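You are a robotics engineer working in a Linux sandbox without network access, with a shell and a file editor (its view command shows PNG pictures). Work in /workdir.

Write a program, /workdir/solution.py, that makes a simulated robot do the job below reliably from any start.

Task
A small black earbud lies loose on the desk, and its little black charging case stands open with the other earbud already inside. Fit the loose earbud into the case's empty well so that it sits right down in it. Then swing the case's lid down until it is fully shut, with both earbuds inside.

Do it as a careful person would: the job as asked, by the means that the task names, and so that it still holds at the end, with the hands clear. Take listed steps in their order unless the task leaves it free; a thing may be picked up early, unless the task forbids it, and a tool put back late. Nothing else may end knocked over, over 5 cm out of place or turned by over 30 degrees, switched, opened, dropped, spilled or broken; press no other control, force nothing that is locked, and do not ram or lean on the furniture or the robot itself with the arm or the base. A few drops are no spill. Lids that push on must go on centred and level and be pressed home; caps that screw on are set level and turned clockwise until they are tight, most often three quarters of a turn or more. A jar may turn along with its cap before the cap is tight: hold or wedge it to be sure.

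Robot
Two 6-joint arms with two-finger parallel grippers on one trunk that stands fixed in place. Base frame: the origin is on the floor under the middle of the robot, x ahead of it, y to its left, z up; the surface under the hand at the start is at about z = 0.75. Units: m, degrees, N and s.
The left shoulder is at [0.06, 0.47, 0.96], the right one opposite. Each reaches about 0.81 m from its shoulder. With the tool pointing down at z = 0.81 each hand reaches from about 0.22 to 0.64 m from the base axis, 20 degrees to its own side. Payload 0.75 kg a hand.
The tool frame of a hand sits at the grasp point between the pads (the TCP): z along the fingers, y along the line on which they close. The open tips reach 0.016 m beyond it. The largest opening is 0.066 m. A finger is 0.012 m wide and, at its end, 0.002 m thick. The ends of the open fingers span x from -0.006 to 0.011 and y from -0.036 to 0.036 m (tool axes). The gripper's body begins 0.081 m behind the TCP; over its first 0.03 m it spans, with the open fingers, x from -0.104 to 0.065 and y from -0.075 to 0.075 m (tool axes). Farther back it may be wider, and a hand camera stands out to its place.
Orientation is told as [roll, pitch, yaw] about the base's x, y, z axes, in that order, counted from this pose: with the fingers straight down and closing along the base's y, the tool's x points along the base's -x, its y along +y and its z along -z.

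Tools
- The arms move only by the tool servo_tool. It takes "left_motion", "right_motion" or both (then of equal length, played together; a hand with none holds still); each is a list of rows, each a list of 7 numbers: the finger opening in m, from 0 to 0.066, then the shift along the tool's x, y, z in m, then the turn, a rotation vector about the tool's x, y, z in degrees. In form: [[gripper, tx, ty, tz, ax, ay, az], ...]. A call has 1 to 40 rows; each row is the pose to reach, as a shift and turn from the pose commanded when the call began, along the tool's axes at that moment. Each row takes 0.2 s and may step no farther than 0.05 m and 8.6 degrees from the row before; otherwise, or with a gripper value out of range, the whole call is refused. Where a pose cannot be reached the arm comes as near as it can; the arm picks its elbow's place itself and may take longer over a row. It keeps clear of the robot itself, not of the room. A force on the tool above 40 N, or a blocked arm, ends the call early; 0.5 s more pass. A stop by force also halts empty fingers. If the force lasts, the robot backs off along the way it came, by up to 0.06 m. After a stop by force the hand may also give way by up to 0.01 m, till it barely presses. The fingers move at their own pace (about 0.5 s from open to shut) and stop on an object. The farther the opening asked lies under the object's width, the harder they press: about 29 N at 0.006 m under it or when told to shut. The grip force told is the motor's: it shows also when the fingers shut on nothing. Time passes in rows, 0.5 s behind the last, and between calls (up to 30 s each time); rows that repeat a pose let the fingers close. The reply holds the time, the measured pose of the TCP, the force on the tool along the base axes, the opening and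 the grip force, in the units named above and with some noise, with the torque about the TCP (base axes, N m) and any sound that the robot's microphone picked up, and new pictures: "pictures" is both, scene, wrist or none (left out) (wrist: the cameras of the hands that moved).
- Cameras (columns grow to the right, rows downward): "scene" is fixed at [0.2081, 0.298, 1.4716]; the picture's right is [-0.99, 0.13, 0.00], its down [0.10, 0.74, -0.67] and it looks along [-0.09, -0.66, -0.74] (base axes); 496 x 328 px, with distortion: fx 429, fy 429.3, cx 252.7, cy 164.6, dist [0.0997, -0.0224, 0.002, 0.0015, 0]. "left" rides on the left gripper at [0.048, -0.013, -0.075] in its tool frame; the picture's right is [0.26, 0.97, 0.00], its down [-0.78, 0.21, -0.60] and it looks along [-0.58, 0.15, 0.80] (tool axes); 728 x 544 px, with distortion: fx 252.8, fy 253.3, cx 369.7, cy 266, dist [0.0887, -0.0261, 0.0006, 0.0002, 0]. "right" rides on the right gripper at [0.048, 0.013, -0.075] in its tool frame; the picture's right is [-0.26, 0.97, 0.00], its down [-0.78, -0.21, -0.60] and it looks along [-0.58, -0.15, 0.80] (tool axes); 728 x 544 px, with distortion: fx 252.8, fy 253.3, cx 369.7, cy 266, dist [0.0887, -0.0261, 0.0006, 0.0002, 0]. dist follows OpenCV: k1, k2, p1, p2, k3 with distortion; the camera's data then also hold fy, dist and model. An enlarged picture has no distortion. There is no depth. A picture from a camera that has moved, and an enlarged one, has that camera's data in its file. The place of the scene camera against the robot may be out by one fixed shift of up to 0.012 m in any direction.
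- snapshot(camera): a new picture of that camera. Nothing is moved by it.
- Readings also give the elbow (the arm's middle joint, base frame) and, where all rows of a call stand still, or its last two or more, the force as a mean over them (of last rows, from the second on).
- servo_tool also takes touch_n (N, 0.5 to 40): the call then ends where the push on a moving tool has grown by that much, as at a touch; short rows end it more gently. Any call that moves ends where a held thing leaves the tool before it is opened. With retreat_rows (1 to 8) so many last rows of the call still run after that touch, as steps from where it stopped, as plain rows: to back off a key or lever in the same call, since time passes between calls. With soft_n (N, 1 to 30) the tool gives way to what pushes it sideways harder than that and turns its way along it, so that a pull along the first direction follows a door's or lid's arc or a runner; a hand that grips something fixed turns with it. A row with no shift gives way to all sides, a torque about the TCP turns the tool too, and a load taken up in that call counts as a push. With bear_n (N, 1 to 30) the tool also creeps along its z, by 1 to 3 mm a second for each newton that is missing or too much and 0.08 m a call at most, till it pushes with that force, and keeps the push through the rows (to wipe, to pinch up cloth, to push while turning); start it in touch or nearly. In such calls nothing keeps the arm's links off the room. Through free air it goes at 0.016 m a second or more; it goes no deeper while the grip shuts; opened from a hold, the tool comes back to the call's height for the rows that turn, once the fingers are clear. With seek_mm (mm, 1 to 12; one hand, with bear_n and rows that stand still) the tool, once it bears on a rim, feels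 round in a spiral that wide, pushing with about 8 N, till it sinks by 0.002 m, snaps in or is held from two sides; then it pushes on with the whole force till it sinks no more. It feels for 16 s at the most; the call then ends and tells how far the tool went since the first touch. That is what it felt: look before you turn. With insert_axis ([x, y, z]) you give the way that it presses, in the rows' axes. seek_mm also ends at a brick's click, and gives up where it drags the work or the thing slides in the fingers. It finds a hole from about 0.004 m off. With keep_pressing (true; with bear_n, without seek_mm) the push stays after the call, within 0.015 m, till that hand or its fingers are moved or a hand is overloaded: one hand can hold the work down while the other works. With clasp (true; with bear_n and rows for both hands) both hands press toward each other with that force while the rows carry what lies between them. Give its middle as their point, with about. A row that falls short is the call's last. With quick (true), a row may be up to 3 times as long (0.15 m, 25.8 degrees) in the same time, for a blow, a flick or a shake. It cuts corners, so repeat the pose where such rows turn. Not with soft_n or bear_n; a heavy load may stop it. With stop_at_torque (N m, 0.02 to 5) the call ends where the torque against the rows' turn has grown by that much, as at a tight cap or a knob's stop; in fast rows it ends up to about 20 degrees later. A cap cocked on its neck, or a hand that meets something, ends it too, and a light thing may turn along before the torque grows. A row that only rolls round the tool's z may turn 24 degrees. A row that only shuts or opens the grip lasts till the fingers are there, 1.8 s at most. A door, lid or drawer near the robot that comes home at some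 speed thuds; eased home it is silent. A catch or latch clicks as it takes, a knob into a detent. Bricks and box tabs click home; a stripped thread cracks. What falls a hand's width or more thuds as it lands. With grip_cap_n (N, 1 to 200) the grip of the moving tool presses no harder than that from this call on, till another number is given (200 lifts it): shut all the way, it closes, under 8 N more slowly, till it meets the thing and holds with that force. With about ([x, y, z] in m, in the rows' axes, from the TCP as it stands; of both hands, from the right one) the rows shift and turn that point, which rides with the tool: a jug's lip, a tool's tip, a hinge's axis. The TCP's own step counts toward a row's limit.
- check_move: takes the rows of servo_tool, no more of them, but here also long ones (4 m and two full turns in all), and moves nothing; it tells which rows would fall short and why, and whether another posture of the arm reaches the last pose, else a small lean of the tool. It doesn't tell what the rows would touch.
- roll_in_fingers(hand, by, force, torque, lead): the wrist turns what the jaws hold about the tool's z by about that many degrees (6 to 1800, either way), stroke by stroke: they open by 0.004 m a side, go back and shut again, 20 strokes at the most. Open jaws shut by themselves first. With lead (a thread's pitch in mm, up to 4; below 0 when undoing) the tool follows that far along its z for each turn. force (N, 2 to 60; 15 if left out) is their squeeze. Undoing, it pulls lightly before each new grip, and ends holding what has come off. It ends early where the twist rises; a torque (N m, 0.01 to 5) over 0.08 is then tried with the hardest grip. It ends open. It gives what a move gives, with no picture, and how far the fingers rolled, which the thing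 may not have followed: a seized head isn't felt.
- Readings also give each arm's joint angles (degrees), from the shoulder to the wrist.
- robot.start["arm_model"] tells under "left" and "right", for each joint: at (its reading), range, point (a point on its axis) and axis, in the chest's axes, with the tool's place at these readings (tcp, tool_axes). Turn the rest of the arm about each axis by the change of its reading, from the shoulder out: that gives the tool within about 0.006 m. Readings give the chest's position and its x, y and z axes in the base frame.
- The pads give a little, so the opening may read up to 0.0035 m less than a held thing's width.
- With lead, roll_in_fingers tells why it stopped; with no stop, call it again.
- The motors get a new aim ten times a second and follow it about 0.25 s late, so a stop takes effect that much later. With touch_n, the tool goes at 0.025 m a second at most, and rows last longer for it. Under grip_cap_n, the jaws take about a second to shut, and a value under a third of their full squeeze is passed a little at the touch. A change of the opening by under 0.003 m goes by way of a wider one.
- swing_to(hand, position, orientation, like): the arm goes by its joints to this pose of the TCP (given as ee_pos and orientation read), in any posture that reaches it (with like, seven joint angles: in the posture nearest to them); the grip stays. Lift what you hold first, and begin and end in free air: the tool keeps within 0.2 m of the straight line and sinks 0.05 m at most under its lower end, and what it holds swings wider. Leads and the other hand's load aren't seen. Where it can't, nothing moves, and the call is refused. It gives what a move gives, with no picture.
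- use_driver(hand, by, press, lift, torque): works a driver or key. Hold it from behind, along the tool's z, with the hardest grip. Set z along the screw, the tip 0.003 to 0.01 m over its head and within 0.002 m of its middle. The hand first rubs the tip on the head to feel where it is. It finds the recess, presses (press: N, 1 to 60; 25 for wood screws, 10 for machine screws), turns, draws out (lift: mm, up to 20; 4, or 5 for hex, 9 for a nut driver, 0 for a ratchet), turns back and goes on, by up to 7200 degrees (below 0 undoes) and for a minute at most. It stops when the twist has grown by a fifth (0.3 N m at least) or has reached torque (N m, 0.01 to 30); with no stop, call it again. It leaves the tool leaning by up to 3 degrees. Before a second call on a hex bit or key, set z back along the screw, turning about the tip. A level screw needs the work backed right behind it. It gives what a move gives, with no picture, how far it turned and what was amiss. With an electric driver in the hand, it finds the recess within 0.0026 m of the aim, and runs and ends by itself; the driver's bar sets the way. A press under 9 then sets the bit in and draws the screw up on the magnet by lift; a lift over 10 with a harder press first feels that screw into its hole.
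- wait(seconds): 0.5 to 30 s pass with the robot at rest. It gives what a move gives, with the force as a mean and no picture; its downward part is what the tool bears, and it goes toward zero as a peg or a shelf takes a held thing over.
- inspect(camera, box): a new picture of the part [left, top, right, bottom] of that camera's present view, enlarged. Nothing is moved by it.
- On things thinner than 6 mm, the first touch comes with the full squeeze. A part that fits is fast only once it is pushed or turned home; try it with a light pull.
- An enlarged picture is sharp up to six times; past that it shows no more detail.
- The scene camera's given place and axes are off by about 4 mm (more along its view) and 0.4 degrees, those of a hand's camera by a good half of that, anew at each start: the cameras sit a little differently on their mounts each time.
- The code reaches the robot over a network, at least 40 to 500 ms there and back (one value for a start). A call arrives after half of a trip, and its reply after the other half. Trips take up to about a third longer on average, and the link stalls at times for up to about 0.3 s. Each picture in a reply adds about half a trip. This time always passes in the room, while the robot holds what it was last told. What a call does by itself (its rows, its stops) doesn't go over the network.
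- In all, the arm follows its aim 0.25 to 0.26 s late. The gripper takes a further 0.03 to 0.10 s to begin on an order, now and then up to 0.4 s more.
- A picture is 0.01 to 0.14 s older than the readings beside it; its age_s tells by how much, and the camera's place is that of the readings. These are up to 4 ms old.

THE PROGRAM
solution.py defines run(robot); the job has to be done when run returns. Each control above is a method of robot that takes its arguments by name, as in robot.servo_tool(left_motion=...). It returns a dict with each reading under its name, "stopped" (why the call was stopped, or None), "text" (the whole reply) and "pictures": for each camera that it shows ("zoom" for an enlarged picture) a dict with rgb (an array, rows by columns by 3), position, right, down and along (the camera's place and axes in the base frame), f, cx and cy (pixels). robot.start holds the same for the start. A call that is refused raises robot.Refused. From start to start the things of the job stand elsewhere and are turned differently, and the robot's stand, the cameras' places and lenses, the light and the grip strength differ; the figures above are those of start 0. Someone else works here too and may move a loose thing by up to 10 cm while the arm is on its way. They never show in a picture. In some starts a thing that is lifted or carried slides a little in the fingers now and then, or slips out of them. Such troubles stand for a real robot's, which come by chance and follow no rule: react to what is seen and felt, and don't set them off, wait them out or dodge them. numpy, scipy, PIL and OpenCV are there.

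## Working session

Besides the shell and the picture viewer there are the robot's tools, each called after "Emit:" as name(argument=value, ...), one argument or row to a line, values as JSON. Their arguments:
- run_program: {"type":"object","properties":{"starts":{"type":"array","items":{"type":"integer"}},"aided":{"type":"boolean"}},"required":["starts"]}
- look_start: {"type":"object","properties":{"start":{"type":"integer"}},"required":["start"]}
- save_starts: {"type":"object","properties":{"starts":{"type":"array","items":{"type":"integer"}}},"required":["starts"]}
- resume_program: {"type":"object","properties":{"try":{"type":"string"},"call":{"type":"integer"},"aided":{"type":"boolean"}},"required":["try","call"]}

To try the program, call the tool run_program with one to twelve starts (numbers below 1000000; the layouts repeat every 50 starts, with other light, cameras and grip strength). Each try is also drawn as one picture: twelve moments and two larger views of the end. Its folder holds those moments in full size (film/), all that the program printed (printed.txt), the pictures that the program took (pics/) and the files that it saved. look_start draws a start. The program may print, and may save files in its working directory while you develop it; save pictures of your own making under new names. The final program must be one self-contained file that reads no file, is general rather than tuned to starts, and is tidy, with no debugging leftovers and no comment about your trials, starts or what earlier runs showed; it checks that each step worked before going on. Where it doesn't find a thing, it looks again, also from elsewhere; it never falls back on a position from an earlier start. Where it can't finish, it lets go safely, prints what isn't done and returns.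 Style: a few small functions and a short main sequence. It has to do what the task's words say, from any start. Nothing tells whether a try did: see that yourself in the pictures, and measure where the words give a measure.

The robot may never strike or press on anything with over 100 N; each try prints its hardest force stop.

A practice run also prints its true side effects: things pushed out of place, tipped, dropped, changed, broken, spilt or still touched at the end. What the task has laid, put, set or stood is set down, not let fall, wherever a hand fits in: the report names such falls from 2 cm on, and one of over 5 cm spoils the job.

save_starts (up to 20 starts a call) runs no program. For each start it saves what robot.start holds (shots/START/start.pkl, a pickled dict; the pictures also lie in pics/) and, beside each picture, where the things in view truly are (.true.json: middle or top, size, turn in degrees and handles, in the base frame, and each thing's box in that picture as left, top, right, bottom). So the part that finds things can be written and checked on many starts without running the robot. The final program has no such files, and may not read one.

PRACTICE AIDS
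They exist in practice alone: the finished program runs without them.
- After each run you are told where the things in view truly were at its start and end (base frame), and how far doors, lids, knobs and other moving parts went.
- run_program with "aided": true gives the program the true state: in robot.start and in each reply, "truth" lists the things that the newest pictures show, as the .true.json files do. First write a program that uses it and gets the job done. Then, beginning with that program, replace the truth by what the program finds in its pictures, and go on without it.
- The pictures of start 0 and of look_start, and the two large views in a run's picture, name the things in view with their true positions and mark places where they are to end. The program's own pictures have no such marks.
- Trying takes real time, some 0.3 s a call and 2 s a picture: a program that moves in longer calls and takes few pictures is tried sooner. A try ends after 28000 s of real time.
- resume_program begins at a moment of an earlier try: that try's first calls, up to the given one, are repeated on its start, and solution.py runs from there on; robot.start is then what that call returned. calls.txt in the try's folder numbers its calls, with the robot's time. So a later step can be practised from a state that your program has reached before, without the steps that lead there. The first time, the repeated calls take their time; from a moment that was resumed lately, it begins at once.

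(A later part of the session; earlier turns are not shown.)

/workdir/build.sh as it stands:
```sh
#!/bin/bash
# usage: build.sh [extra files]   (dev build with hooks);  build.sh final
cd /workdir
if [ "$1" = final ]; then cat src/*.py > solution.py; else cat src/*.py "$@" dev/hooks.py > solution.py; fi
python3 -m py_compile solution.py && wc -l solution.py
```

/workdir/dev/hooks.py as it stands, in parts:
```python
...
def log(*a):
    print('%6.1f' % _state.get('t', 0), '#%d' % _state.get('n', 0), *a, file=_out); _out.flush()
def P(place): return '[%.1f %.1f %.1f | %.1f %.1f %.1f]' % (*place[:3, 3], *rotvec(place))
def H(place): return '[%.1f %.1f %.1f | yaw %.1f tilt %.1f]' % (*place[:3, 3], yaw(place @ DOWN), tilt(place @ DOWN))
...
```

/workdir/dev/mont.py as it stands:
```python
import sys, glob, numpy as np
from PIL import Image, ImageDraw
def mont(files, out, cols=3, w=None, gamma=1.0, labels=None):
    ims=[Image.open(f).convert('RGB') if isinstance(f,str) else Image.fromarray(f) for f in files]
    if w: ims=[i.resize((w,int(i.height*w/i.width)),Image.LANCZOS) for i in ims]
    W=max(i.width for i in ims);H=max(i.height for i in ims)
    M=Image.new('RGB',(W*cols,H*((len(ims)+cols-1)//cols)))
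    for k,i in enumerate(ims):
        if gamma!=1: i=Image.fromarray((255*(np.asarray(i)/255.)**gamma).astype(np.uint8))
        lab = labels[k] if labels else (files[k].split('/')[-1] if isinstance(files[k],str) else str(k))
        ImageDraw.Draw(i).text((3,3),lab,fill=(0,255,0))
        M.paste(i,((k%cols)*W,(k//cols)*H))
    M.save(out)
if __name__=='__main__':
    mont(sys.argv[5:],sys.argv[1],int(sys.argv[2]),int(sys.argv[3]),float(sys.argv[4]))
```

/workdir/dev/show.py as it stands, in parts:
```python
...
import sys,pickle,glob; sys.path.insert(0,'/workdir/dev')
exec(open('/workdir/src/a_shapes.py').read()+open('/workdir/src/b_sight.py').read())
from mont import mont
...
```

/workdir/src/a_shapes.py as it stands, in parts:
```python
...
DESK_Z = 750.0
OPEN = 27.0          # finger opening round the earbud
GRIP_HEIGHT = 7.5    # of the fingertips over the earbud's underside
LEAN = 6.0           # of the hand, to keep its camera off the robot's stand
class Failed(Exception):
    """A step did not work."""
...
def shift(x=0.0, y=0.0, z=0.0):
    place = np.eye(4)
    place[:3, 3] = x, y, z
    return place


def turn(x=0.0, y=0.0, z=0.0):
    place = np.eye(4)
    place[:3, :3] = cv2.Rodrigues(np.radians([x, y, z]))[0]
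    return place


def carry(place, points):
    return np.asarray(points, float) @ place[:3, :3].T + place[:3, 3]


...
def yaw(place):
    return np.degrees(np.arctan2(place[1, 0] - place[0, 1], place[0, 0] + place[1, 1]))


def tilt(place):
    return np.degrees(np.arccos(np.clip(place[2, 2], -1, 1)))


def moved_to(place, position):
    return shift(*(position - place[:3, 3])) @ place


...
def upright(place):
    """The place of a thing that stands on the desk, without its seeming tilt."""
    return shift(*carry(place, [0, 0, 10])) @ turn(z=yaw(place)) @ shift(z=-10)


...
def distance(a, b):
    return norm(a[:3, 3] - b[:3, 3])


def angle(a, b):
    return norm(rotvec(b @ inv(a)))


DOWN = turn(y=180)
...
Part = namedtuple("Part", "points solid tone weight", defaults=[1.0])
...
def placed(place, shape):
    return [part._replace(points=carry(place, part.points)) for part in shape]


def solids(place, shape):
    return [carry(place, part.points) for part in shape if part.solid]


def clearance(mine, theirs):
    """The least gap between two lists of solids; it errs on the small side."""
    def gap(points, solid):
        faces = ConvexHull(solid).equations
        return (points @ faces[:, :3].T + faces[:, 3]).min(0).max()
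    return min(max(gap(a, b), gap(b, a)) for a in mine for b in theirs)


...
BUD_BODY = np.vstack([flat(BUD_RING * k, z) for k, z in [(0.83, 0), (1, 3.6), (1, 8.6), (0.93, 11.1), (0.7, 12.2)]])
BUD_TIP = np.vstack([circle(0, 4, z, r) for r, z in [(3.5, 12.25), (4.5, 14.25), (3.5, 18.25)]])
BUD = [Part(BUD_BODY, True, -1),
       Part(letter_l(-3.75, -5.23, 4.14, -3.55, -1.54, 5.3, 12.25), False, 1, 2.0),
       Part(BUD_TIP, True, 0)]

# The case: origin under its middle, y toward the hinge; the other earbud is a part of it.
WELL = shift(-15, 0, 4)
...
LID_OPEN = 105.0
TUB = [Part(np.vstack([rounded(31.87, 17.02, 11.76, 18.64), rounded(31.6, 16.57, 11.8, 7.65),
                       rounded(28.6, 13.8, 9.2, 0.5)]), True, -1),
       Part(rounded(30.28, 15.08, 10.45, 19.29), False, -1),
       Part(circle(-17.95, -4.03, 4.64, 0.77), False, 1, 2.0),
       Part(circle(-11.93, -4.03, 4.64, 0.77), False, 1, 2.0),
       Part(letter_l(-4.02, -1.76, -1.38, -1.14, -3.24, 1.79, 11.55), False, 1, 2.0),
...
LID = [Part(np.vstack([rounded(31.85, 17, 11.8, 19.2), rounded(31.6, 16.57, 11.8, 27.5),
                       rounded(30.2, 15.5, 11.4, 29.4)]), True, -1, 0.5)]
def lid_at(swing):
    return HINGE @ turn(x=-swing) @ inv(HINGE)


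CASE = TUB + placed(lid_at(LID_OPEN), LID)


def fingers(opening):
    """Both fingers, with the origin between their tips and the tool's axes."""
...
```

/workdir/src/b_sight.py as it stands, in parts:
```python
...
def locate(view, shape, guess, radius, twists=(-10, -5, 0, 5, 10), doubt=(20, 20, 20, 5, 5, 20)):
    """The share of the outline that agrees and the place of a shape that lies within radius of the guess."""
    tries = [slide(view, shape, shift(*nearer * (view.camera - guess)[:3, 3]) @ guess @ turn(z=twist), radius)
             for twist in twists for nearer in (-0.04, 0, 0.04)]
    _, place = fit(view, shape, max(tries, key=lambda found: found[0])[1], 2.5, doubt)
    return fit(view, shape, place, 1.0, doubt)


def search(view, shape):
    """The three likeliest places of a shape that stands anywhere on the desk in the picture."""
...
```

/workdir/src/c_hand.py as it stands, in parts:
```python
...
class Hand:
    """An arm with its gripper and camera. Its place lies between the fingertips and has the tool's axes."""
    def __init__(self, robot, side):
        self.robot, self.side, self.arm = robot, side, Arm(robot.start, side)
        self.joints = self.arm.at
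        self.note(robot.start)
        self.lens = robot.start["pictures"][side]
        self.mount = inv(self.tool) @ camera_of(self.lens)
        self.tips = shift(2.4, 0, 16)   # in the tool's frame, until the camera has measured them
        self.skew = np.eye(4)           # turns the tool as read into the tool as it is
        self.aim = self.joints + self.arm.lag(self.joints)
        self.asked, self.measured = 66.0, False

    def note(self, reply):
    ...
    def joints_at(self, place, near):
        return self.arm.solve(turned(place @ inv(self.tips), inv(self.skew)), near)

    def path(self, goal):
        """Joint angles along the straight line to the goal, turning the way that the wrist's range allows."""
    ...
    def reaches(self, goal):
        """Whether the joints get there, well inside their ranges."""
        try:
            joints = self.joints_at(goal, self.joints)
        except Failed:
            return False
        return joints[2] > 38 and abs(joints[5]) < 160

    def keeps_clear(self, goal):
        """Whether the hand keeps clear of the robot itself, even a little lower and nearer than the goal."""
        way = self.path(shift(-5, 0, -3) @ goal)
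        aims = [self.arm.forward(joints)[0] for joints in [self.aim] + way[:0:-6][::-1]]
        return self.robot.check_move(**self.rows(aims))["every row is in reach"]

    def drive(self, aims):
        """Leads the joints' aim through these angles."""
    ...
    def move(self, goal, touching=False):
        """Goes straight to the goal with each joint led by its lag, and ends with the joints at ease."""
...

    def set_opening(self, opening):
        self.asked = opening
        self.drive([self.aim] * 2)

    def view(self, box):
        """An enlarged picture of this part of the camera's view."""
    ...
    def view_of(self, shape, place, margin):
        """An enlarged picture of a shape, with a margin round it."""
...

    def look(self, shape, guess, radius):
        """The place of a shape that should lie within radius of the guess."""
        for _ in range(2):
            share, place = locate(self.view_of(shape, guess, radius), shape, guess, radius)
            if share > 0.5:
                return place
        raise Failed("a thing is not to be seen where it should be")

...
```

Emit:
run_program(
  starts=[12],
  aided=true,
)

```text
start 12: the program ran to its end; ended at 62 s after 37 calls; force stops 0; side effects: none; picture: runs/016_start12/film.png
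truly, at the start (base frame, m): left earbud middle [0.281, -0.005, 0.759], turned -43.0 degrees; left earbud well top [0.28, -0.135, 0.754], turned -88.0 degrees; earbud case lid middle [0.309, -0.15, 0.784], turned to 105.0 degrees (shut 0.0, open 105.0); keyboard right alt key middle [0.389, -0.01, 0.759], slid to -0.0 (shut 0.0, open 0.002); keyboard menu key middle [0.387, -0.038, 0.759], slid to -0.0 (shut 0.0, open 0.002); keyboard right control key middle [0.386, -0.066, 0.759], slid to -0.0 (shut 0.0, open 0.002); keyboard slash key middle [0.407, -0.021, 0.759], slid to -0.0 (shut 0.0, open 0.002); keyboard dot key middle [0.408, -0.002, 0.759], slid to -0.0 (shut 0.0, open 0.002); keyboard comma key middle [0.409, 0.016, 0.759], slid to -0.0 (shut 0.0, open 0.002); keyboard right shift key middle [0.405, -0.055, 0.759], slid to -0.0 (shut 0.0, open 0.002); keyboard left arrow key middle [0.384, -0.093, 0.759], slid to -0.0 (shut 0.0, open 0.002); keyboard space key middle [0.393, 0.064, 0.759], slid to -0.0 (shut 0.0, open 0.002); keyboard m key middle [0.41, 0.035, 0.759], slid to -0.0 (shut 0.0, open 0.002); keyboard semicolon key middle [0.426, -0.012, 0.759], slid to -0.0 (shut 0.0, open 0.002); keyboard quote key middle [0.425, -0.031, 0.759], slid to -0.0 (shut 0.0, open 0.002); keyboard n key middle [0.411, 0.053, 0.759], slid to -0.0 (shut 0.0, open 0.002)
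truly, at the end (base frame, m): left earbud middle [0.281, -0.005, 0.759], turned -43.0 degrees; left earbud well top [0.278, -0.135, 0.754], turned -88.0 degrees; earbud case lid middle [0.278, -0.15, 0.777], turned to -0.0 degrees (shut 0.0, open 105.0); right earbud middle [0.278, -0.165, 0.763], turned -90.0 degrees; earbud case middle [0.278, -0.15, 0.759], turned -90.0 degrees; keyboard keypad zero key middle [0.38, -0.163, 0.759], slid to -0.0 (shut 0.0, open 0.002); keyboard right arrow key middle [0.382, -0.13, 0.759], slid to -0.0 (shut 0.0, open 0.002); keyboard keypad dot key middle [0.379, -0.19, 0.759], slid to -0.0 (shut 0.0, open 0.002); keyboard down arrow key middle [0.383, -0.112, 0.759], slid to -0.0 (shut 0.0, open 0.002); keyboard keypad one key middle [0.399, -0.155, 0.759], slid to -0.0 (shut 0.0, open 0.002); keyboard keypad two key middle [0.398, -0.173, 0.759], slid to -0.0 (shut 0.0, open 0.002); keyboard keypad three key middle [0.397, -0.191, 0.759], slid to -0.0 (shut 0.0, open 0.002); keyboard left arrow key middle [0.384, -0.093, 0.759], slid to -0.0 (shut 0.0, open 0.002); keyboard keypad enter key middle [0.387, -0.209, 0.759], slid to -0.0 (shut 0.0, open 0.002); keyboard up arrow key middle [0.402, -0.113, 0.759], slid to -0.0 (shut 0.0, open 0.002); keyboard keypad four key middle [0.418, -0.156, 0.759], slid to -0.0 (shut 0.0, open 0.002)
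truly, parts that move: earbud case lid turns from 0 (shut) to 105 (open) degrees: 105 at the start, -0 to 105 on the way, -0 at the end; keyboard right alt key slides from 0 (shut) to 2 (open) mm: -0 at the start, -0 to -0 on the way, -0 at the end; keyboard menu key slides from 0 (shut) to 2 (open) mm: -0 at the start, -0 to -0 on the way, -0 at the end; keyboard right control key slides from 0 (shut) to 2 (open) mm: -0 at the start, -0 to -0 on the way, -0 at the end; keyboard slash key slides from 0 (shut) to 2 (open) mm: -0 at the start, -0 to -0 on the way, -0 at the end; keyboard dot key slides from 0 (shut) to 2 (open) mm: -0 at the start, -0 to -0 on the way, -0 at the end; keyboard comma key slides from 0 (shut) to 2 (open) mm: -0 at the start, -0 to -0 on the way, -0 at the end; keyboard right shift key slides from 0 (shut) to 2 (open) mm: -0 at the start, -0 to -0 on the way, -0 at the end
```

```bash
cd /workdir; cut -c8-190 runs/016*/log.txt | sed 's/#[0-9]*    truth ([^)]*)/truth/' | uniq | tail -n +12 | grep -v swing
```

```text
#6 locate v5 8 share 0.78 [285.3 -156.2 741.7 | 0.4 -2.1 -82.5] vs guess [0.1 0.4 0.6 | 0.4 -0.6 -0.4]
#7 move r [296.5 -152.1 816.7 | yaw 7.5 tilt 6.0] d 84.3 err [ 0.46 -0.35 -1.83] [-0.18  0.29  0.18] F [0.5, 1.5, -2.9]
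truth ([0.28, -0.15, 0.759], -90.0, 0) 105.0
#8 locate v6 8 share 0.78 [283.5 -156.4 742.6 | -0.4 -0.9 -81.7] vs guess [2.7 1.6 0.8 | 0.2 -0.8 0.8]
#9 opening 12 -> 12.4 0.1 [296.9 -152.2 815.1 | yaw 7.7 tilt 6.4]
#10 move r [332.6 -148.3 804.6 | yaw 8.3 tilt 6.0] d 37.4 err [ 0.66 -1.06  0.38] [-0.15  0.05 -0.27] F [-1.6, -2.1, -1.5]
truth ([0.28, -0.15, 0.759], -90.0, 0) 105.0
#11 locate v7 8 share 0.74 [283.5 -160.8 742.6 | -0.4 -0.6 -81.9] vs guess [5.3 -0.4 0.0 | 0.1 -0.7 -0.2]
#12 move r [330.8 -153.3 782.7 | yaw 8.1 tilt 6.0] d 22.3 err [ 0.2   0.78 -0.49] [ 0.04 -0.04 -0.14] F [-1.8, -1.8, -0.9]
#13 move r [321.9 -154.6 783.5 | yaw 8.1 tilt 6.0] d 9.4 err [-0.67  0.01 -1.82] [0.02 0.14 0.17] F [-1.6, -2.9, -2.5]
truth ([0.278, -0.15, 0.759], -90.0, 0) 99.2
#15 move r [317.9 -155.2 786.1 | yaw 8.1 tilt 6.0] d 5.4 err [-0.4  -0.97 -1.06] [-0.09  0.23  0.28] F [-1.9, -1.6, -4.5]
truth ([0.278, -0.15, 0.759], -90.0, 0) 94.1
#17 move r [313.5 -155.8 787.9 | yaw 8.1 tilt 6.0] d 5.0 err [-0.11  0.05 -0.4 ] [-0.15 -0.08  0.08] F [0.8, 0.9, -2.5]
truth ([0.277, -0.15, 0.759], -90.0, 0) 86.7
#19 move r [306.5 -156.8 789.1 | yaw 8.1 tilt 6.0] d 7.0 err [ 1.01  0.31 -0.03] [-0.05 -0.16 -0.13] F [-0.6, -1.9, -3.9]
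truth ([0.277, -0.15, 0.759], -90.0, 0) 73.9
#21 move r [299.5 -157.8 788.4 | yaw 8.1 tilt 6.0] d 7.8 err [-0.17  1.39  1.64] [ 0.24 -0.03  0.14] F [2.2, 1.8, -1.4]
truth ([0.277, -0.15, 0.759], -90.0, 0) 58.2
#23 move r [292.8 -158.7 786.0 | yaw 8.1 tilt 6.0] d 7.6 err [ 1.29  0.72 -0.19] [ 0.14 -0.03 -0.05] F [3.9, 5.6, -0.8]
truth ([0.277, -0.15, 0.759], -90.0, 0) 42.4
#25 move r [287.0 -159.6 781.8 | yaw 8.1 tilt 6.0] d 7.8 err [ 0.25 -0.5  -0.04] [0.03 0.05 0.07] F [2.3, 3.4, -3.4]
truth ([0.277, -0.151, 0.759], -90.0, 0) 24.0
#27 move r [283.0 -160.1 777.1 | yaw 8.1 tilt 6.0] d 6.2 err [-0.86 -0.78 -0.83] [-0.19  0.13 -0.21] F [-0.9, -0.6, -2.2]
truth ([0.277, -0.151, 0.759], -90.0, 0) 0.1
#29 move r [280.9 -160.4 773.4 | yaw 8.1 tilt 6.0] d 3.1 err [-0.48 -0.04  1.39] [-0.06 -0.06 -0.13] F [-1.1, -0.9, -0.8]
truth ([0.277, -0.151, 0.759], -90.0, 0) -0.0
#31 move r [279.5 -160.6 769.8 | yaw 8.1 tilt 6.0] d 4.7 err [1.19 0.68 4.74] [ 0.28 -0.31 -0.17] F [-3.0, -6.1, 2.5]
truth ([0.278, -0.15, 0.759], -90.0, 0) -0.0
#32 t: 53.3
_pos: [0.3018, 0.2505, 1.0005]
ientation: [-0.3, -0.1, -0.2]
ist_force: [0.1, 0.7, 0.1]
ist_torque: [0.0, -0.01, 0.0]
ening: 0.0659
ipper_force: 0.1
int angles: [42.2, -5.1, 0.0, 107.4, 0.2, 77.5, 41.9]
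bow: [0.085, 0.4473, 1.2637]
e_pos: [0.2857, -0.1595, 0.7953]
rientation: [-1.7, 4.3, 7.8]
rist_force: [-3.0, -6.1, 2.5]
rist_torque: [0.27, -0.24, 0.03]
pening: 0.0123
ripper_force: 0.0
oint angles: [53.1, 25.8, 0.0, 108.6, 2.4, 49.9, 43.5]
lbow: [0.175, -0.3223, 1.2037]
oints allow a turn about the tool's z of: [130.0, -220.0]
osition: [-0.0, 0.0002, 0.96]
xes: [[1.0, 0.0, 0.0001], [0.0, 1.0, 0.0], [-0.0001, 0.0, 1.0]]
#33 move r [280.4 -159.8 784.4 | yaw 7.9 tilt 5.7] d 10.0 err [0.11 0.75 0.66] [ 0.04 -0.01  0.01] F [5.6, 7.5, -3.7]
#34 move r [293.2 -158.7 787.7 | yaw 8.1 tilt 6.0] d 13.0 err [-0.98 -0.36  1.41] [ 0.04 -0.04 -0.14] F [-4.6, -3.2, -2.6]
truth ([0.278, -0.15, 0.759], -90.0, 0) -0.0
#36 move r [313.0 -155.9 802.7 | yaw 8.1 tilt 6.0] d 25.4 err [0.69 0.3  0.22] [0.03 0.05 0.07] F [5.7, 4.9, -0.5]
truth ([0.278, -0.15, 0.759], -90.0, 0) -0.0
```

```bash
cd /workdir; python3 dev/show.py 016 3 520 6 7 8 14 18 19
```

```text
(no output)
```

View /tmp/m.png

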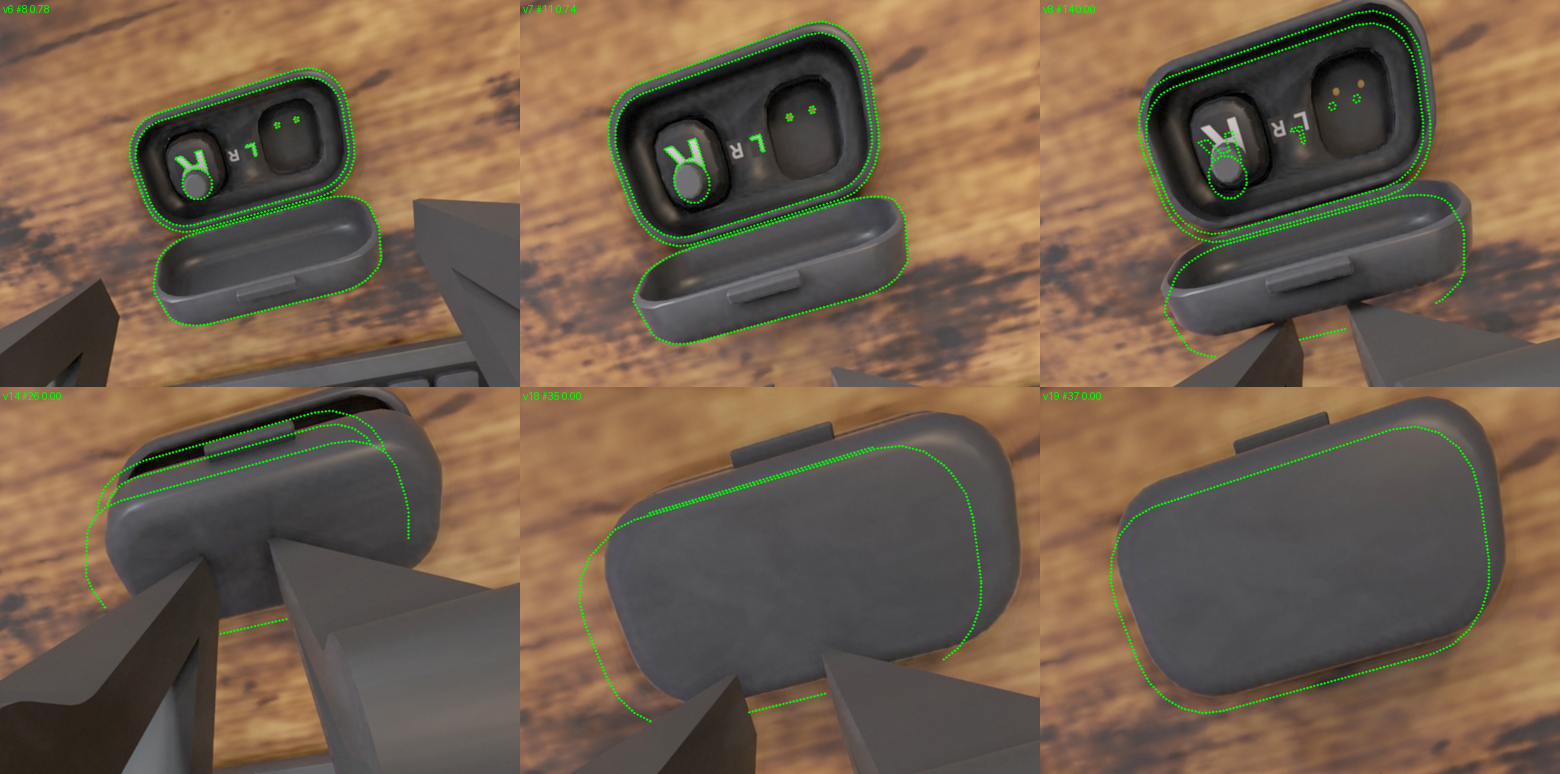

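```bash
cd /workdir; python3 - <<'E'
s=open('src/a_shapes.py').read()
s=s.replace('''OPEN = 27.0          # finger opening round the earbud
''','''GAP = 4.0            # between the earbud and each open finger
''')
s=s.replace('''       Part(BUD_TIP, True, 0)]
''','''       Part(BUD_TIP, True, 0)]
BUD_TOP = [BUD[0]._replace(weight=0)] + BUD[1:]   # all that stands out against the case
''')
s=s.replace('''CASE = TUB + placed(lid_at(LID_OPEN), LID)
''','''def shell(swing):
    """The case with its lid shut or ajar."""
    return [Part(np.vstack([TUB[0].points] + solids(lid_at(swing), LID)), True, -1)]


CASE = TUB + placed(lid_at(LID_OPEN), LID)
''')
open('src/a_shapes.py','w').write(s)

s=open('src/c_hand.py').read()
a=s.index('    def look(self')
s=s[:a]+'''    def look(self, shape, guess, radius, hidden=()):
        """The place of a shape that should lie within radius of the guess."""
        for wider in (1, 2):
            view = self.view_of(shape, guess, wider * radius)
            view.hidden += hidden
            share, place = locate(view, shape, guess, wider * radius)
            if share > 0.6:
                return place
        raise Failed("a thing is not to be seen where it should be")

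    def measure_tips(self):
        """Finds the open fingertips in the camera's picture; tells whether it did."""
        view, shape = self.view([245, 150, 495, 338]), fingers(self.opening)
        view.hidden = []
        share, place = locate(view, shape, self.place, 6, [0], (9, 9, 9, 0.01, 0.01, 0.01))
        if share > 0.6:
            self.tips = self.tips @ inv(self.place) @ place
        return share > 0.6

    def correct(self, by, place):
        """Turns the readings, and with them the place of a thing seen from here that stands on the desk."""
        self.skew = by @ self.skew
        return upright(shift(*self.tool[:3, 3]) @ by @ shift(*-self.tool[:3, 3]) @ place)

    def level(self, place):
        """Corrects the readings by the seeming tilt of a thing that stands on the desk; gives its place."""
        return self.correct(turn(*0.7 * np.degrees(np.cross(place[:3, 2], [0, 0, 1]))), place)

    def square(self, shape, place):
        """Corrects the readings' heading by how a thing seems to shift as the hand goes by; gives its place."""
        start = self.tool
        self.move(shift(y=np.copysign(60, place[1, 3] - start[1, 3])) @ self.place)
        again = self.look(shape, place, 20)
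        went = complex(*(self.tool - start)[:2, 3])
        seemed = went - complex(*(again - place)[:2, 3])
        return self.correct(turn(z=np.angle(went / seemed, deg=True)), again)
'''
s=s.replace("        self.asked, self.measured = 66.0, False\n","        self.asked, self.tips_known, self.squared, self.held = 66.0, False, False, None\n")
s=s.replace('''    def set_opening(self, opening):
        self.asked = opening
        self.drive([self.aim] * 2)
''','''    def set_opening(self, opening):
        if opening != self.asked:
            self.asked = opening
            self.drive([self.aim] * 2)
''')
s=s.replace('''        way = self.path(shift(-5, 0, -3) @ goal)
''','''        try:
            way = self.path(shift(-6, 0, -3) @ goal)
        except Failed:
            return False
''')
open('src/c_hand.py','w').write(s)
E
cat > src/d_steps.py <<'E'


# ---------------------------------------------------------------- finding

PARKS = {"left": shift(300, 250, DESK_Z + 220) @ DOWN, "right": shift(300, -330, DESK_Z + 220) @ DOWN}


def lookout(x, y, roll=0):
    return shift(x, y, DESK_Z + 150) @ turn(x=roll) @ turn(y=15) @ DOWN


def find(hand, name, shape, least, lookouts):
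    """Looks for a thing on the desk from one place after another."""
    for spot in lookouts:
        hand.move(lookout(*spot))
        hand.set_opening(66)
        hand.tips_known = hand.tips_known or hand.measure_tips()
        view = hand.view([182, 30, 546, 303])
        share, place = max((locate(view, shape, guess, 3) for _, guess in search(view, shape[:len(TUB)])),
                           key=lambda found: found[0])
        if share > least - 0.15:
            share, place = locate(hand.view_of(shape, place, 5), shape, place, 3)
        if share > least and hand.tips_known:
            place = hand.level(place)
            if not hand.squared:
                place, hand.squared = hand.square(shape, place), True
            return place
    raise Failed(f"the {name} is not to be found")


def survey(hand):
    """The places of the case and the earbud; if they are close, as seen together."""
    case = find(hand, "open case", CASE, 0.6, [(270, -190), (270, -80), (270, -290), (240, -140), (320, -140)])
    bud = find(hand, "earbud", BUD, 0.75, [(270, -30), (270, -170), (270, 40, 20), (320, -90), (240, -100), (300, -250)])
    if distance(bud, case) < 100:
        hand.move(lookout(*(bud + case)[:2, 3] / 2))
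        case = hand.level(hand.look(CASE, case, 15))
        bud = upright(hand.look(BUD, bud, 15))
    return case, bud


# ---------------------------------------------------------------- gripping

def grip_of(twist, lean):
    """A place of the fingertips in the earbud's axes."""
    return shift(z=GRIP_HEIGHT) @ turn(z=twist) @ turn(y=lean) @ DOWN


WELL_GRIP = grip_of(90, LEAN)   # the one grip for which the case has room


def width(grip):
    return np.ptp(carry(inv(grip), BUD_BODY)[:, 1])


def room(hand, grip, bud, case):
    """The gap between the case and the fingers on their way down, or the camera's line of sight."""
    swept = [np.vstack([points, points + [0, 0, 60]]) for points in solids(bud @ grip, fingers(width(grip) + 2 * GAP))]
    sight = np.vstack([carry(bud, BUD[1].points), (bud @ grip @ inv(hand.tips) @ hand.mount)[:3, 3]])
    return clearance(swept + [sight], solids(case, CASE))


def can_grip(hand, grip, bud):
    return hand.reaches(bud @ grip) and hand.reaches(shift(z=60) @ bud @ grip)


def other_grip(hands, bud, case):
    """The hand and the grip that get at the earbud best."""
    choices = [(min(room(hand, grip_of(twist, lean), bud, case), 8) - abs(lean) / 10 - 3 * (hand.side == "left")
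                + min(hand.joints_at(bud @ grip_of(twist, lean), hand.joints)[2], 60) / 10, hand, grip_of(twist, lean))
               for hand in hands for twist in (90, 270, 0, 180) for lean in (0, 10, -10, 20, -20)
               if can_grip(hand, grip_of(twist, lean), bud)]
    for _, hand, grip in sorted(choices, key=lambda choice: -choice[0]):
        hand.set_opening(width(grip) + 2 * GAP)
        if room(hand, grip, bud, case) > 0 and hand.keeps_clear(bud @ grip):
            return hand, grip
    raise Failed("no hand gets at the earbud")


def approach(hand, bud, grip, height, within, radius):
    """Brings the fingertips to this height over their grip by sight; gives the earbud's place."""
    for tries in range(8):
        hand.move(shift(z=height) @ bud @ grip)
        bud = hand.level(hand.look(BUD, bud, radius))
        if distance(hand.place, shift(z=height) @ bud @ grip) < within + 0.15 * tries:
            return bud
    raise Failed("the hand does not come to rest over the earbud")


def pick(hand, bud, grip):
    """Grips the earbud and lifts it a little; gives the place where it stood."""
    hand.set_opening(width(grip) + 2 * GAP)
    for height, within, radius in ((60, 15, 18), (15, 1.8, 6), (0, 1.4, 4)):
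        bud = approach(hand, bud, grip, height, within, radius)
    hand.set_opening(width(grip) - 6)
    hand.held = inv(hand.place) @ bud
    hand.move(shift(z=12) @ hand.place)
    look_in_hand(hand, BUD)
    return bud


def look_in_hand(hand, shape):
    """Measures how the earbud sits in the fingers."""
    held, hand.held = hand.held, None
    if hand.opening < hand.asked + 2:
        raise Failed("the fingers hold nothing")
    hand.held = held
    place = hand.look(shape, hand.place @ held, 4)
    hand.held = inv(hand.place) @ place
    log('held', P(hand.held))


def carry_to(hand, case, goal):
    """Carries the earbud low and round the lid, to a place on the side of the empty well."""
    x, y, z = (inv(case) @ hand.place @ hand.held)[:3, 3]
    stops = [] if x < -60 else [(x, y), (x, -20), (-60, -20)] if x > 0 and 0 < y < 55 else [(x, y), (-60, y)]
    for stop in stops:
        hand.move(moved_to(hand.place @ hand.held, carry(case, [*stop, 26])) @ inv(hand.held))
    hand.move(moved_to(hand.place @ hand.held, goal[:3, 3]) @ inv(hand.held))
    hand.move(goal @ inv(hand.held))
    look_in_hand(hand, BUD)


def set_down(hand, right, case, desk):
    """Stands the earbud on a free spot of the desk, so that the right hand can take it for the well."""
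    heading = yaw(hand.place @ hand.held)
    spots = [shift(case[0, 3] + 20, case[1, 3] + aside, desk) @ turn(z=heading + twist)
             for twist in (0, 40, -40, 80, -80, 130, -130, 180) for aside in (100, 140, 180, 220)]
    for spot in spots:
        if can_grip(right, WELL_GRIP, spot) and hand.reaches(spot @ inv(hand.held)) and hand.keeps_clear(spot @ inv(hand.held)):
            carry_to(hand, case, shift(z=12) @ spot)
            hand.move(shift(z=-2.5) @ spot @ inv(hand.held), touching=True)
            return let_go(hand, 2 * GAP, 60)
    raise Failed("there is no spot to set the earbud down")


def let_go(hand, wider, rise):
    hand.set_opening(hand.opening + wider)
    hand.held = None
    hand.move(shift(z=rise) @ hand.place)


# ---------------------------------------------------------------- the job

def look_at_case(hand, case, radius):
    return hand.level(hand.look(CASE, case, radius, solids(hand.place @ hand.held, BUD)))


def lower_into_well(hand, case):
    """Lowers the held earbud into the well by sight and lets go; gives the case's place."""
    carry_to(hand, case, case @ shift(-62, 14, 26))
    case = look_at_case(hand, case, 12)
    hand.move(case @ shift(-50, 0, 26) @ inv(hand.held))
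    for height, within in ((22, 2), (12, 1)):
        for tries in range(8):
            hand.move(case @ WELL @ shift(z=height) @ inv(hand.held))
            case = look_at_case(hand, case, 5)
            look_in_hand(hand, BUD_TOP)
            off = inv(case @ WELL) @ hand.place @ hand.held
            log('off', P(off))
            if norm(off[:2, 3]) < within + 0.1 * tries:
                break
        else:
            raise Failed("the earbud does not come to rest over the well")
    hand.move(case @ WELL @ shift(z=0.5) @ inv(hand.held), touching=True)
    case = look_at_case(hand, case, 5); look_in_hand(hand, BUD_TOP); log('off final', P(inv(case @ WELL) @ hand.place @ hand.held))
    let_go(hand, 3.5, 30)
    return case


def seat_earbud(right, left):
    """Gives the case's place once the earbud sits in it, or None if the earbud was only moved to a better spot."""
    case, bud = survey(right)
    right.set_opening(width(WELL_GRIP) + 2 * GAP)
    if not (can_grip(right, WELL_GRIP, bud) and room(right, WELL_GRIP, bud, case) > 4 and right.keeps_clear(bud @ WELL_GRIP)):
        hand, grip = other_grip([right, left], bud, case)
        log('other grip', hand.side, H(grip), 'room', room(hand, grip, bud, case))
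        if hand is left:
            right.move(PARKS["right"])
            bud = find(left, "earbud", BUD, 0.75, [(270, bud[1, 3] + 30), (300, bud[1, 3] + 60), (250, bud[1, 3])])
        set_down(hand, right, case, pick(hand, bud, grip)[2, 3])
        if hand is left:
            left.move(PARKS["left"])
        return None
    pick(right, bud, WELL_GRIP)
    case = lower_into_well(right, case)
    right.move(over(case, -15, 20, 60))
    case = right.level(right.look(CASE, case, 8))
    off = inv(case @ WELL) @ right.look(BUD_TOP, case @ WELL, 4)
    log('seated', P(off))
    if tilt(off) > 6 or abs(off[2, 3]) > 1.8 or abs(yaw(off)) > 12:
        raise Failed("the earbud does not sit right down in its well")
    return case


def over(case, x, y, z):
    return case @ shift(x, y, z) @ turn(z=90) @ turn(y=LEAN) @ DOWN


def shut_lid(hand, case):
    """Pushes the lid over from behind with the fingertips and presses it home."""
    hand.set_opening(12)
    hand.move(over(case, 0, 50, 62))
    hand.move(over(case, 0, 48, 42))
    for swing in (100, 88, 72, 54, 36, 18, -4):
        _, y, z = carry(lid_at(swing), [0, -10, 29.4])
        hand.move(over(case, 0, y + 5, z), touching=swing < 20)
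    hand.move(shift(z=25) @ hand.place)
    hand.set_opening(66)
    for k, spot in enumerate([(-40, -10, 50), (0, -15, 50)]):
        hand.move(over(case, *spot))
        view = hand.view_of(CASE, case, 10)
        log('lid', [round(locate(view, shell(swing), case, 10, doubt=(20, 20, 20, 1, 1, 20))[0], 2) for swing in (0, 5, 10, 20)])


def run(robot):
    right, left = Hand(robot, "right"), Hand(robot, "left")
    left.move(PARKS["left"])
    for _ in range(4):
        try:
            case = seat_earbud(right, left)
        except Failed as trouble:
            log('FAILED', trouble); print('FAILED', trouble)
            if right.held is not None or left.held is not None: return
            right.move(shift(z=60) @ right.place)
            continue
        if case is not None:
            shut_lid(right, case)
            break
    right.move(shift(z=60) @ right.place)
E
./build.sh
cat > dev/lg.sh <<'E'
#!/bin/bash
# usage: lg.sh run [pattern]   compact log
f=$(ls -d /workdir/runs/$1*/ | tail -1)log.txt
cut -c8-200 $f | sed 's/#[0-9]*    truth/truth/; s/ F \[.*//' | awk '/^truth/{if($0==p)next;p=$0}{print}' | grep -E "${2:-.}"
E
chmod +x dev/lg.sh
```

```text
815 solution.py
```

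Emit:
run_program(
  starts=[0,1,17],
  aided=true,
)

```text
start 0: the program crashed; ended at 57 s after 24 calls; force stops 0; side effects: none; picture: runs/017_start0/film.png
truly, at the start (base frame, m): left earbud middle [0.246, -0.07, 0.759], turned 6.0 degrees; left earbud well top [0.28, -0.135, 0.754], turned -88.0 degrees; earbud case lid middle [0.309, -0.15, 0.784], turned to 105.0 degrees (shut 0.0, open 105.0); left monitor power button middle [0.493, -0.266, 1.101], slid to -0.0 (shut 0.0, open 0.002); keyboard right alt key middle [0.389, -0.01, 0.759], slid to -0.0 (shut 0.0, open 0.002); keyboard menu key middle [0.387, -0.038, 0.759], slid to -0.0 (shut 0.0, open 0.002); keyboard dot key middle [0.408, -0.002, 0.759], slid to -0.0 (shut 0.0, open 0.002); keyboard slash key middle [0.407, -0.021, 0.759], slid to -0.0 (shut 0.0, open 0.002); keyboard comma key middle [0.409, 0.016, 0.759], slid to -0.0 (shut 0.0, open 0.002); keyboard right control key middle [0.386, -0.066, 0.759], slid to -0.0 (shut 0.0, open 0.002); keyboard m key middle [0.41, 0.035, 0.759], slid to -0.0 (shut 0.0, open 0.002); keyboard right shift key middle [0.405, -0.055, 0.759], slid to -0.0 (shut 0.0, open 0.002); keyboard semicolon key middle [0.426, -0.012, 0.759], slid to -0.0 (shut 0.0, open 0.002); keyboard l key middle [0.427, 0.006, 0.759], slid to -0.0 (shut 0.0, open 0.002); keyboard quote key middle [0.425, -0.031, 0.759], slid to -0.0 (shut 0.0, open 0.002); keyboard space key middle [0.393, 0.064, 0.759], slid to -0.0 (shut 0.0, open 0.002)
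truly, at the end (base frame, m): left earbud middle [0.246, -0.07, 0.759], turned 6.0 degrees; left earbud well top [0.28, -0.135, 0.754], turned -88.0 degrees; earbud case lid middle [0.309, -0.15, 0.784], turned to 105.0 degrees (shut 0.0, open 105.0); earbud case middle [0.28, -0.15, 0.759], turned -90.0 degrees; right earbud middle [0.28, -0.165, 0.763], turned -90.0 degrees; keyboard down arrow key middle [0.383, -0.112, 0.759], slid to -0.0 (shut 0.0, open 0.002); keyboard right arrow key middle [0.382, -0.13, 0.759], slid to -0.0 (shut 0.0, open 0.002); keyboard left arrow key middle [0.384, -0.093, 0.759], slid to -0.0 (shut 0.0, open 0.002); keyboard keypad zero key middle [0.38, -0.163, 0.759], slid to -0.0 (shut 0.0, open 0.002); keyboard right control key middle [0.386, -0.066, 0.759], slid to -0.0 (shut 0.0, open 0.002); keyboard up arrow key middle [0.402, -0.113, 0.759], slid to -0.0 (shut 0.0, open 0.002); keyboard keypad dot key middle [0.379, -0.19, 0.759], slid to -0.0 (shut 0.0, open 0.002); keyboard keypad one key middle [0.399, -0.154, 0.759], slid to -0.0 (shut 0.0, open 0.002); keyboard menu key middle [0.387, -0.038, 0.759], slid to -0.0 (shut 0.0, open 0.002); keyboard keypad two key middle [0.398, -0.173, 0.759], slid to -0.0 (shut 0.0, open 0.002); keyboard right shift key middle [0.405, -0.055, 0.759], slid to -0.0 (shut 0.0, open 0.002)
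truly, parts that move: earbud case lid turns from 0 (shut) to 105 (open) degrees: 105 at the start, 105 to 105 on the way, 105 at the end; left monitor power button slides from 0 (shut) to 2 (open) mm: -0 at the start, -0 to -0 on the way, -0 at the end; keyboard right alt key slides from 0 (shut) to 2 (open) mm: -0 at the start, -0 to -0 on the way, -0 at the end; keyboard menu key slides from 0 (shut) to 2 (open) mm: -0 at the start, -0 to -0 on the way, -0 at the end; keyboard dot key slides from 0 (shut) to 2 (open) mm: -0 at the start, -0 to -0 on the way, -0 at the end; keyboard slash key slides from 0 (shut) to 2 (open) mm: -0 at the start, -0 to -0 on the way, -0 at the end; keyboard comma key slides from 0 (shut) to 2 (open) mm: -0 at the start, -0 to -0 on the way, -0 at the end; keyboard right control key slides from 0 (shut) to 2 (open) mm: -0 at the start, -0 to -0 on the way, -0 at the end
Traceback (most recent call last):
  File "solution.py", line 812, in run
    try: _run(_Robot(robot))
         ~~~~^^^^^^^^^^^^^^^
  File "solution.py", line 750, in run
    case = seat_earbud(right, left)
  File "solution.py", line 705, in seat_earbud
    hand, grip = other_grip([right, left], bud, case)
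                 ~~~~~~~~~~^^^^^^^^^^^^^^^^^^^^^^^^^^
  File "solution.py", line 604, in other_grip
    if room(hand, grip, bud, case) > 0 and hand.keeps_clear(bud @ grip):
                                           ~~~~~~~~~~~~~~~~^^^^^^^^^^^^
  File "solution.py", line 439, in keeps_clear
    return self.robot.check_move(**self.rows(aims))["every row is in reach"]
           ~~~~~~~~~~~~~~~~~~~~~~~~~~~~~~~~~~~~~~~~^^^^^^^^^^^^^^^^^^^^^^^^^
KeyError: 'every row is in reach'

start 1: the program crashed; ended at 49 s after 22 calls; force stops 0; side effects: none; picture: runs/017_start1/film.png
truly, at the start (base frame, m): left earbud middle [0.313, 0.082, 0.759], turned 60.0 degrees; left earbud well top [0.28, -0.135, 0.754], turned -88.0 degrees; earbud case lid middle [0.309, -0.15, 0.784], turned to 105.0 degrees (shut 0.0, open 105.0); left monitor power button middle [0.493, -0.266, 1.101], slid to -0.0 (shut 0.0, open 0.002); keyboard space key middle [0.393, 0.064, 0.759], slid to -0.0 (shut 0.0, open 0.002); keyboard n key middle [0.411, 0.053, 0.759], slid to -0.0 (shut 0.0, open 0.002); keyboard m key middle [0.41, 0.035, 0.759], slid to -0.0 (shut 0.0, open 0.002); keyboard b key middle [0.412, 0.072, 0.759], slid to -0.0 (shut 0.0, open 0.002); keyboard comma key middle [0.409, 0.016, 0.759], slid to -0.0 (shut 0.0, open 0.002); keyboard right alt key middle [0.389, -0.01, 0.759], slid to -0.0 (shut 0.0, open 0.002); keyboard v key middle [0.413, 0.09, 0.759], slid to -0.0 (shut 0.0, open 0.002); keyboard dot key middle [0.408, -0.002, 0.759], slid to -0.0 (shut 0.0, open 0.002); keyboard j key middle [0.429, 0.043, 0.759], slid to -0.0 (shut 0.0, open 0.002); keyboard h key middle [0.43, 0.062, 0.759], slid to -0.0 (shut 0.0, open 0.002); keyboard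 k key middle [0.428, 0.025, 0.759], slid to -0.0 (shut 0.0, open 0.002); keyboard g key middle [0.431, 0.08, 0.759], slid to -0.0 (shut 0.0, open 0.002)
truly, at the end (base frame, m): left earbud middle [0.313, 0.082, 0.759], turned 60.0 degrees; left earbud well top [0.28, -0.135, 0.754], turned -88.0 degrees; earbud case lid middle [0.309, -0.15, 0.784], turned to 105.0 degrees (shut 0.0, open 105.0); keyboard space key middle [0.393, 0.064, 0.759], slid to -0.0 (shut 0.0, open 0.002); keyboard right alt key middle [0.389, -0.01, 0.759], slid to -0.0 (shut 0.0, open 0.002); keyboard m key middle [0.41, 0.035, 0.759], slid to -0.0 (shut 0.0, open 0.002); keyboard comma key middle [0.409, 0.016, 0.759], slid to -0.0 (shut 0.0, open 0.002); keyboard n key middle [0.411, 0.053, 0.759], slid to -0.0 (shut 0.0, open 0.002); keyboard menu key middle [0.387, -0.038, 0.759], slid to -0.0 (shut 0.0, open 0.002); keyboard dot key middle [0.408, -0.002, 0.759], slid to -0.0 (shut 0.0, open 0.002); keyboard b key middle [0.412, 0.072, 0.759], slid to -0.0 (shut 0.0, open 0.002); keyboard slash key middle [0.407, -0.021, 0.759], slid to -0.0 (shut 0.0, open 0.002); keyboard v key middle [0.413, 0.09, 0.759], slid to -0.0 (shut 0.0, open 0.002); keyboard right control key middle [0.386, -0.066, 0.759], slid to -0.0 (shut 0.0, open 0.002); keyboard k key middle [0.428, 0.025, 0.759], slid to -0.0 (shut 0.0, open 0.002); keyboard j key middle [0.429, 0.043, 0.759], slid to -0.0 (shut 0.0, open 0.002)
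truly, parts that move: earbud case lid turns from 0 (shut) to 105 (open) degrees: 105 at the start, 105 to 105 on the way, 105 at the end; left monitor power button slides from 0 (shut) to 2 (open) mm: -0 at the start, -0 to -0 on the way, -0 at the end; keyboard space key slides from 0 (shut) to 2 (open) mm: -0 at the start, -0 to -0 on the way, -0 at the end; keyboard n key slides from 0 (shut) to 2 (open) mm: -0 at the start, -0 to -0 on the way, -0 at the end; keyboard m key slides from 0 (shut) to 2 (open) mm: -0 at the start, -0 to -0 on the way, -0 at the end; keyboard b key slides from 0 (shut) to 2 (open) mm: -0 at the start, -0 to -0 on the way, -0 at the end; keyboard comma key slides from 0 (shut) to 2 (open) mm: -0 at the start, -0 to -0 on the way, -0 at the end; keyboard right alt key slides from 0 (shut) to 2 (open) mm: -0 at the start, -0 to -0 on the way, -0 at the end
Traceback (most recent call last):
  File "solution.py", line 812, in run
    try: _run(_Robot(robot))
         ~~~~^^^^^^^^^^^^^^^
  File "solution.py", line 750, in run
    case = seat_earbud(right, left)
  File "solution.py", line 705, in seat_earbud
    hand, grip = other_grip([right, left], bud, case)
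                 ~~~~~~~~~~^^^^^^^^^^^^^^^^^^^^^^^^^^
  File "solution.py", line 604, in other_grip
    if room(hand, grip, bud, case) > 0 and hand.keeps_clear(bud @ grip):
                                           ~~~~~~~~~~~~~~~~^^^^^^^^^^^^
  File "solution.py", line 439, in keeps_clear
    return self.robot.check_move(**self.rows(aims))["every row is in reach"]
           ~~~~~~~~~~~~~~~~~~~~~~~~~~~~~~~~~~~~~~~~^^^^^^^^^^^^^^^^^^^^^^^^^
KeyError: 'every row is in reach'

start 17: the program crashed; ended at 47 s after 19 calls; force stops 0; side effects: none; picture: runs/017_start17/film.png
truly, at the start (base frame, m): left earbud middle [0.24, -0.177, 0.759], turned -178.0 degrees; left earbud well top [0.28, -0.185, 0.754], turned -88.0 degrees; earbud case lid middle [0.309, -0.2, 0.784], turned to 105.0 degrees (shut 0.0, open 105.0); keyboard space key middle [0.393, 0.014, 0.759], slid to -0.0 (shut 0.0, open 0.002); keyboard n key middle [0.411, 0.003, 0.759], slid to -0.0 (shut 0.0, open 0.002); keyboard m key middle [0.41, -0.015, 0.759], slid to -0.0 (shut 0.0, open 0.002); keyboard b key middle [0.412, 0.022, 0.759], slid to -0.0 (shut 0.0, open 0.002); keyboard comma key middle [0.409, -0.034, 0.759], slid to -0.0 (shut 0.0, open 0.002); keyboard right alt key middle [0.389, -0.06, 0.759], slid to -0.0 (shut 0.0, open 0.002); keyboard v key middle [0.413, 0.04, 0.759], slid to -0.0 (shut 0.0, open 0.002); keyboard j key middle [0.429, -0.007, 0.759], slid to -0.0 (shut 0.0, open 0.002); keyboard dot key middle [0.408, -0.052, 0.759], slid to -0.0 (shut 0.0, open 0.002); keyboard h key middle [0.43, 0.012, 0.759], slid to -0.0 (shut 0.0, open 0.002); keyboard k key middle [0.428, -0.025, 0.759], slid to -0.0 (shut 0.0, open 0.002); keyboard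 g key middle [0.431, 0.03, 0.759], slid to -0.0 (shut 0.0, open 0.002); keyboard c key middle [0.414, 0.059, 0.759], slid to -0.0 (shut 0.0, open 0.002)
truly, at the end (base frame, m): left earbud middle [0.24, -0.177, 0.759], turned -178.0 degrees; left earbud well top [0.28, -0.185, 0.754], turned -88.0 degrees; earbud case lid middle [0.309, -0.2, 0.784], turned to 105.0 degrees (shut 0.0, open 105.0); right earbud middle [0.28, -0.215, 0.763], turned -90.0 degrees; earbud case middle [0.28, -0.2, 0.759], turned -90.0 degrees; keyboard right arrow key middle [0.382, -0.18, 0.759], slid to -0.0 (shut 0.0, open 0.002); keyboard keypad zero key middle [0.38, -0.213, 0.759], slid to -0.0 (shut 0.0, open 0.002); keyboard down arrow key middle [0.383, -0.162, 0.759], slid to -0.0 (shut 0.0, open 0.002); keyboard keypad dot key middle [0.379, -0.24, 0.759], slid to -0.0 (shut 0.0, open 0.002); keyboard left arrow key middle [0.384, -0.143, 0.759], slid to -0.0 (shut 0.0, open 0.002); keyboard keypad one key middle [0.399, -0.204, 0.759], slid to -0.0 (shut 0.0, open 0.002); keyboard keypad two key middle [0.398, -0.223, 0.759], slid to -0.0 (shut 0.0, open 0.002); keyboard up arrow key middle [0.402, -0.163, 0.759], slid to -0.0 (shut 0.0, open 0.002); keyboard right control key middle [0.386, -0.116, 0.759], slid to -0.0 (shut 0.0, open 0.002); keyboard keypad enter key middle [0.387, -0.259, 0.759], slid to -0.0 (shut 0.0, open 0.002); keyboard keypad three key middle [0.397, -0.241, 0.759], slid to -0.0 (shut 0.0, open 0.002)
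truly, parts that move: earbud case lid turns from 0 (shut) to 105 (open) degrees: 105 at the start, 105 to 105 on the way, 105 at the end; keyboard space key slides from 0 (shut) to 2 (open) mm: -0 at the start, -0 to -0 on the way, -0 at the end; keyboard n key slides from 0 (shut) to 2 (open) mm: -0 at the start, -0 to -0 on the way, -0 at the end; keyboard m key slides from 0 (shut) to 2 (open) mm: -0 at the start, -0 to -0 on the way, -0 at the end; keyboard b key slides from 0 (shut) to 2 (open) mm: -0 at the start, -0 to -0 on the way, -0 at the end; keyboard comma key slides from 0 (shut) to 2 (open) mm: -0 at the start, -0 to -0 on the way, -0 at the end; keyboard right alt key slides from 0 (shut) to 2 (open) mm: -0 at the start, -0 to -0 on the way, -0 at the end; keyboard v key slides from 0 (shut) to 2 (open) mm: -0 at the start, -0 to -0 on the way, -0 at the end
Traceback (most recent call last):
  File "solution.py", line 812, in run
    try: _run(_Robot(robot))
         ~~~~^^^^^^^^^^^^^^^
  File "solution.py", line 750, in run
    case = seat_earbud(right, left)
  File "solution.py", line 705, in seat_earbud
    hand, grip = other_grip([right, left], bud, case)
                 ~~~~~~~~~~^^^^^^^^^^^^^^^^^^^^^^^^^^
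  File "solution.py", line 604, in other_grip
    if room(hand, grip, bud, case) > 0 and hand.keeps_clear(bud @ grip):
                                           ~~~~~~~~~~~~~~~~^^^^^^^^^^^^
  File "solution.py", line 439, in keeps_clear
    return self.robot.check_move(**self.rows(aims))["every row is in reach"]
           ~~~~~~~~~~~~~~~~~~~~~~~~~~~~~~~~~~~~~~~~^^^^^^^^^^^^^^^^^^^^^^^^^
KeyError: 'every row is in reach'
```

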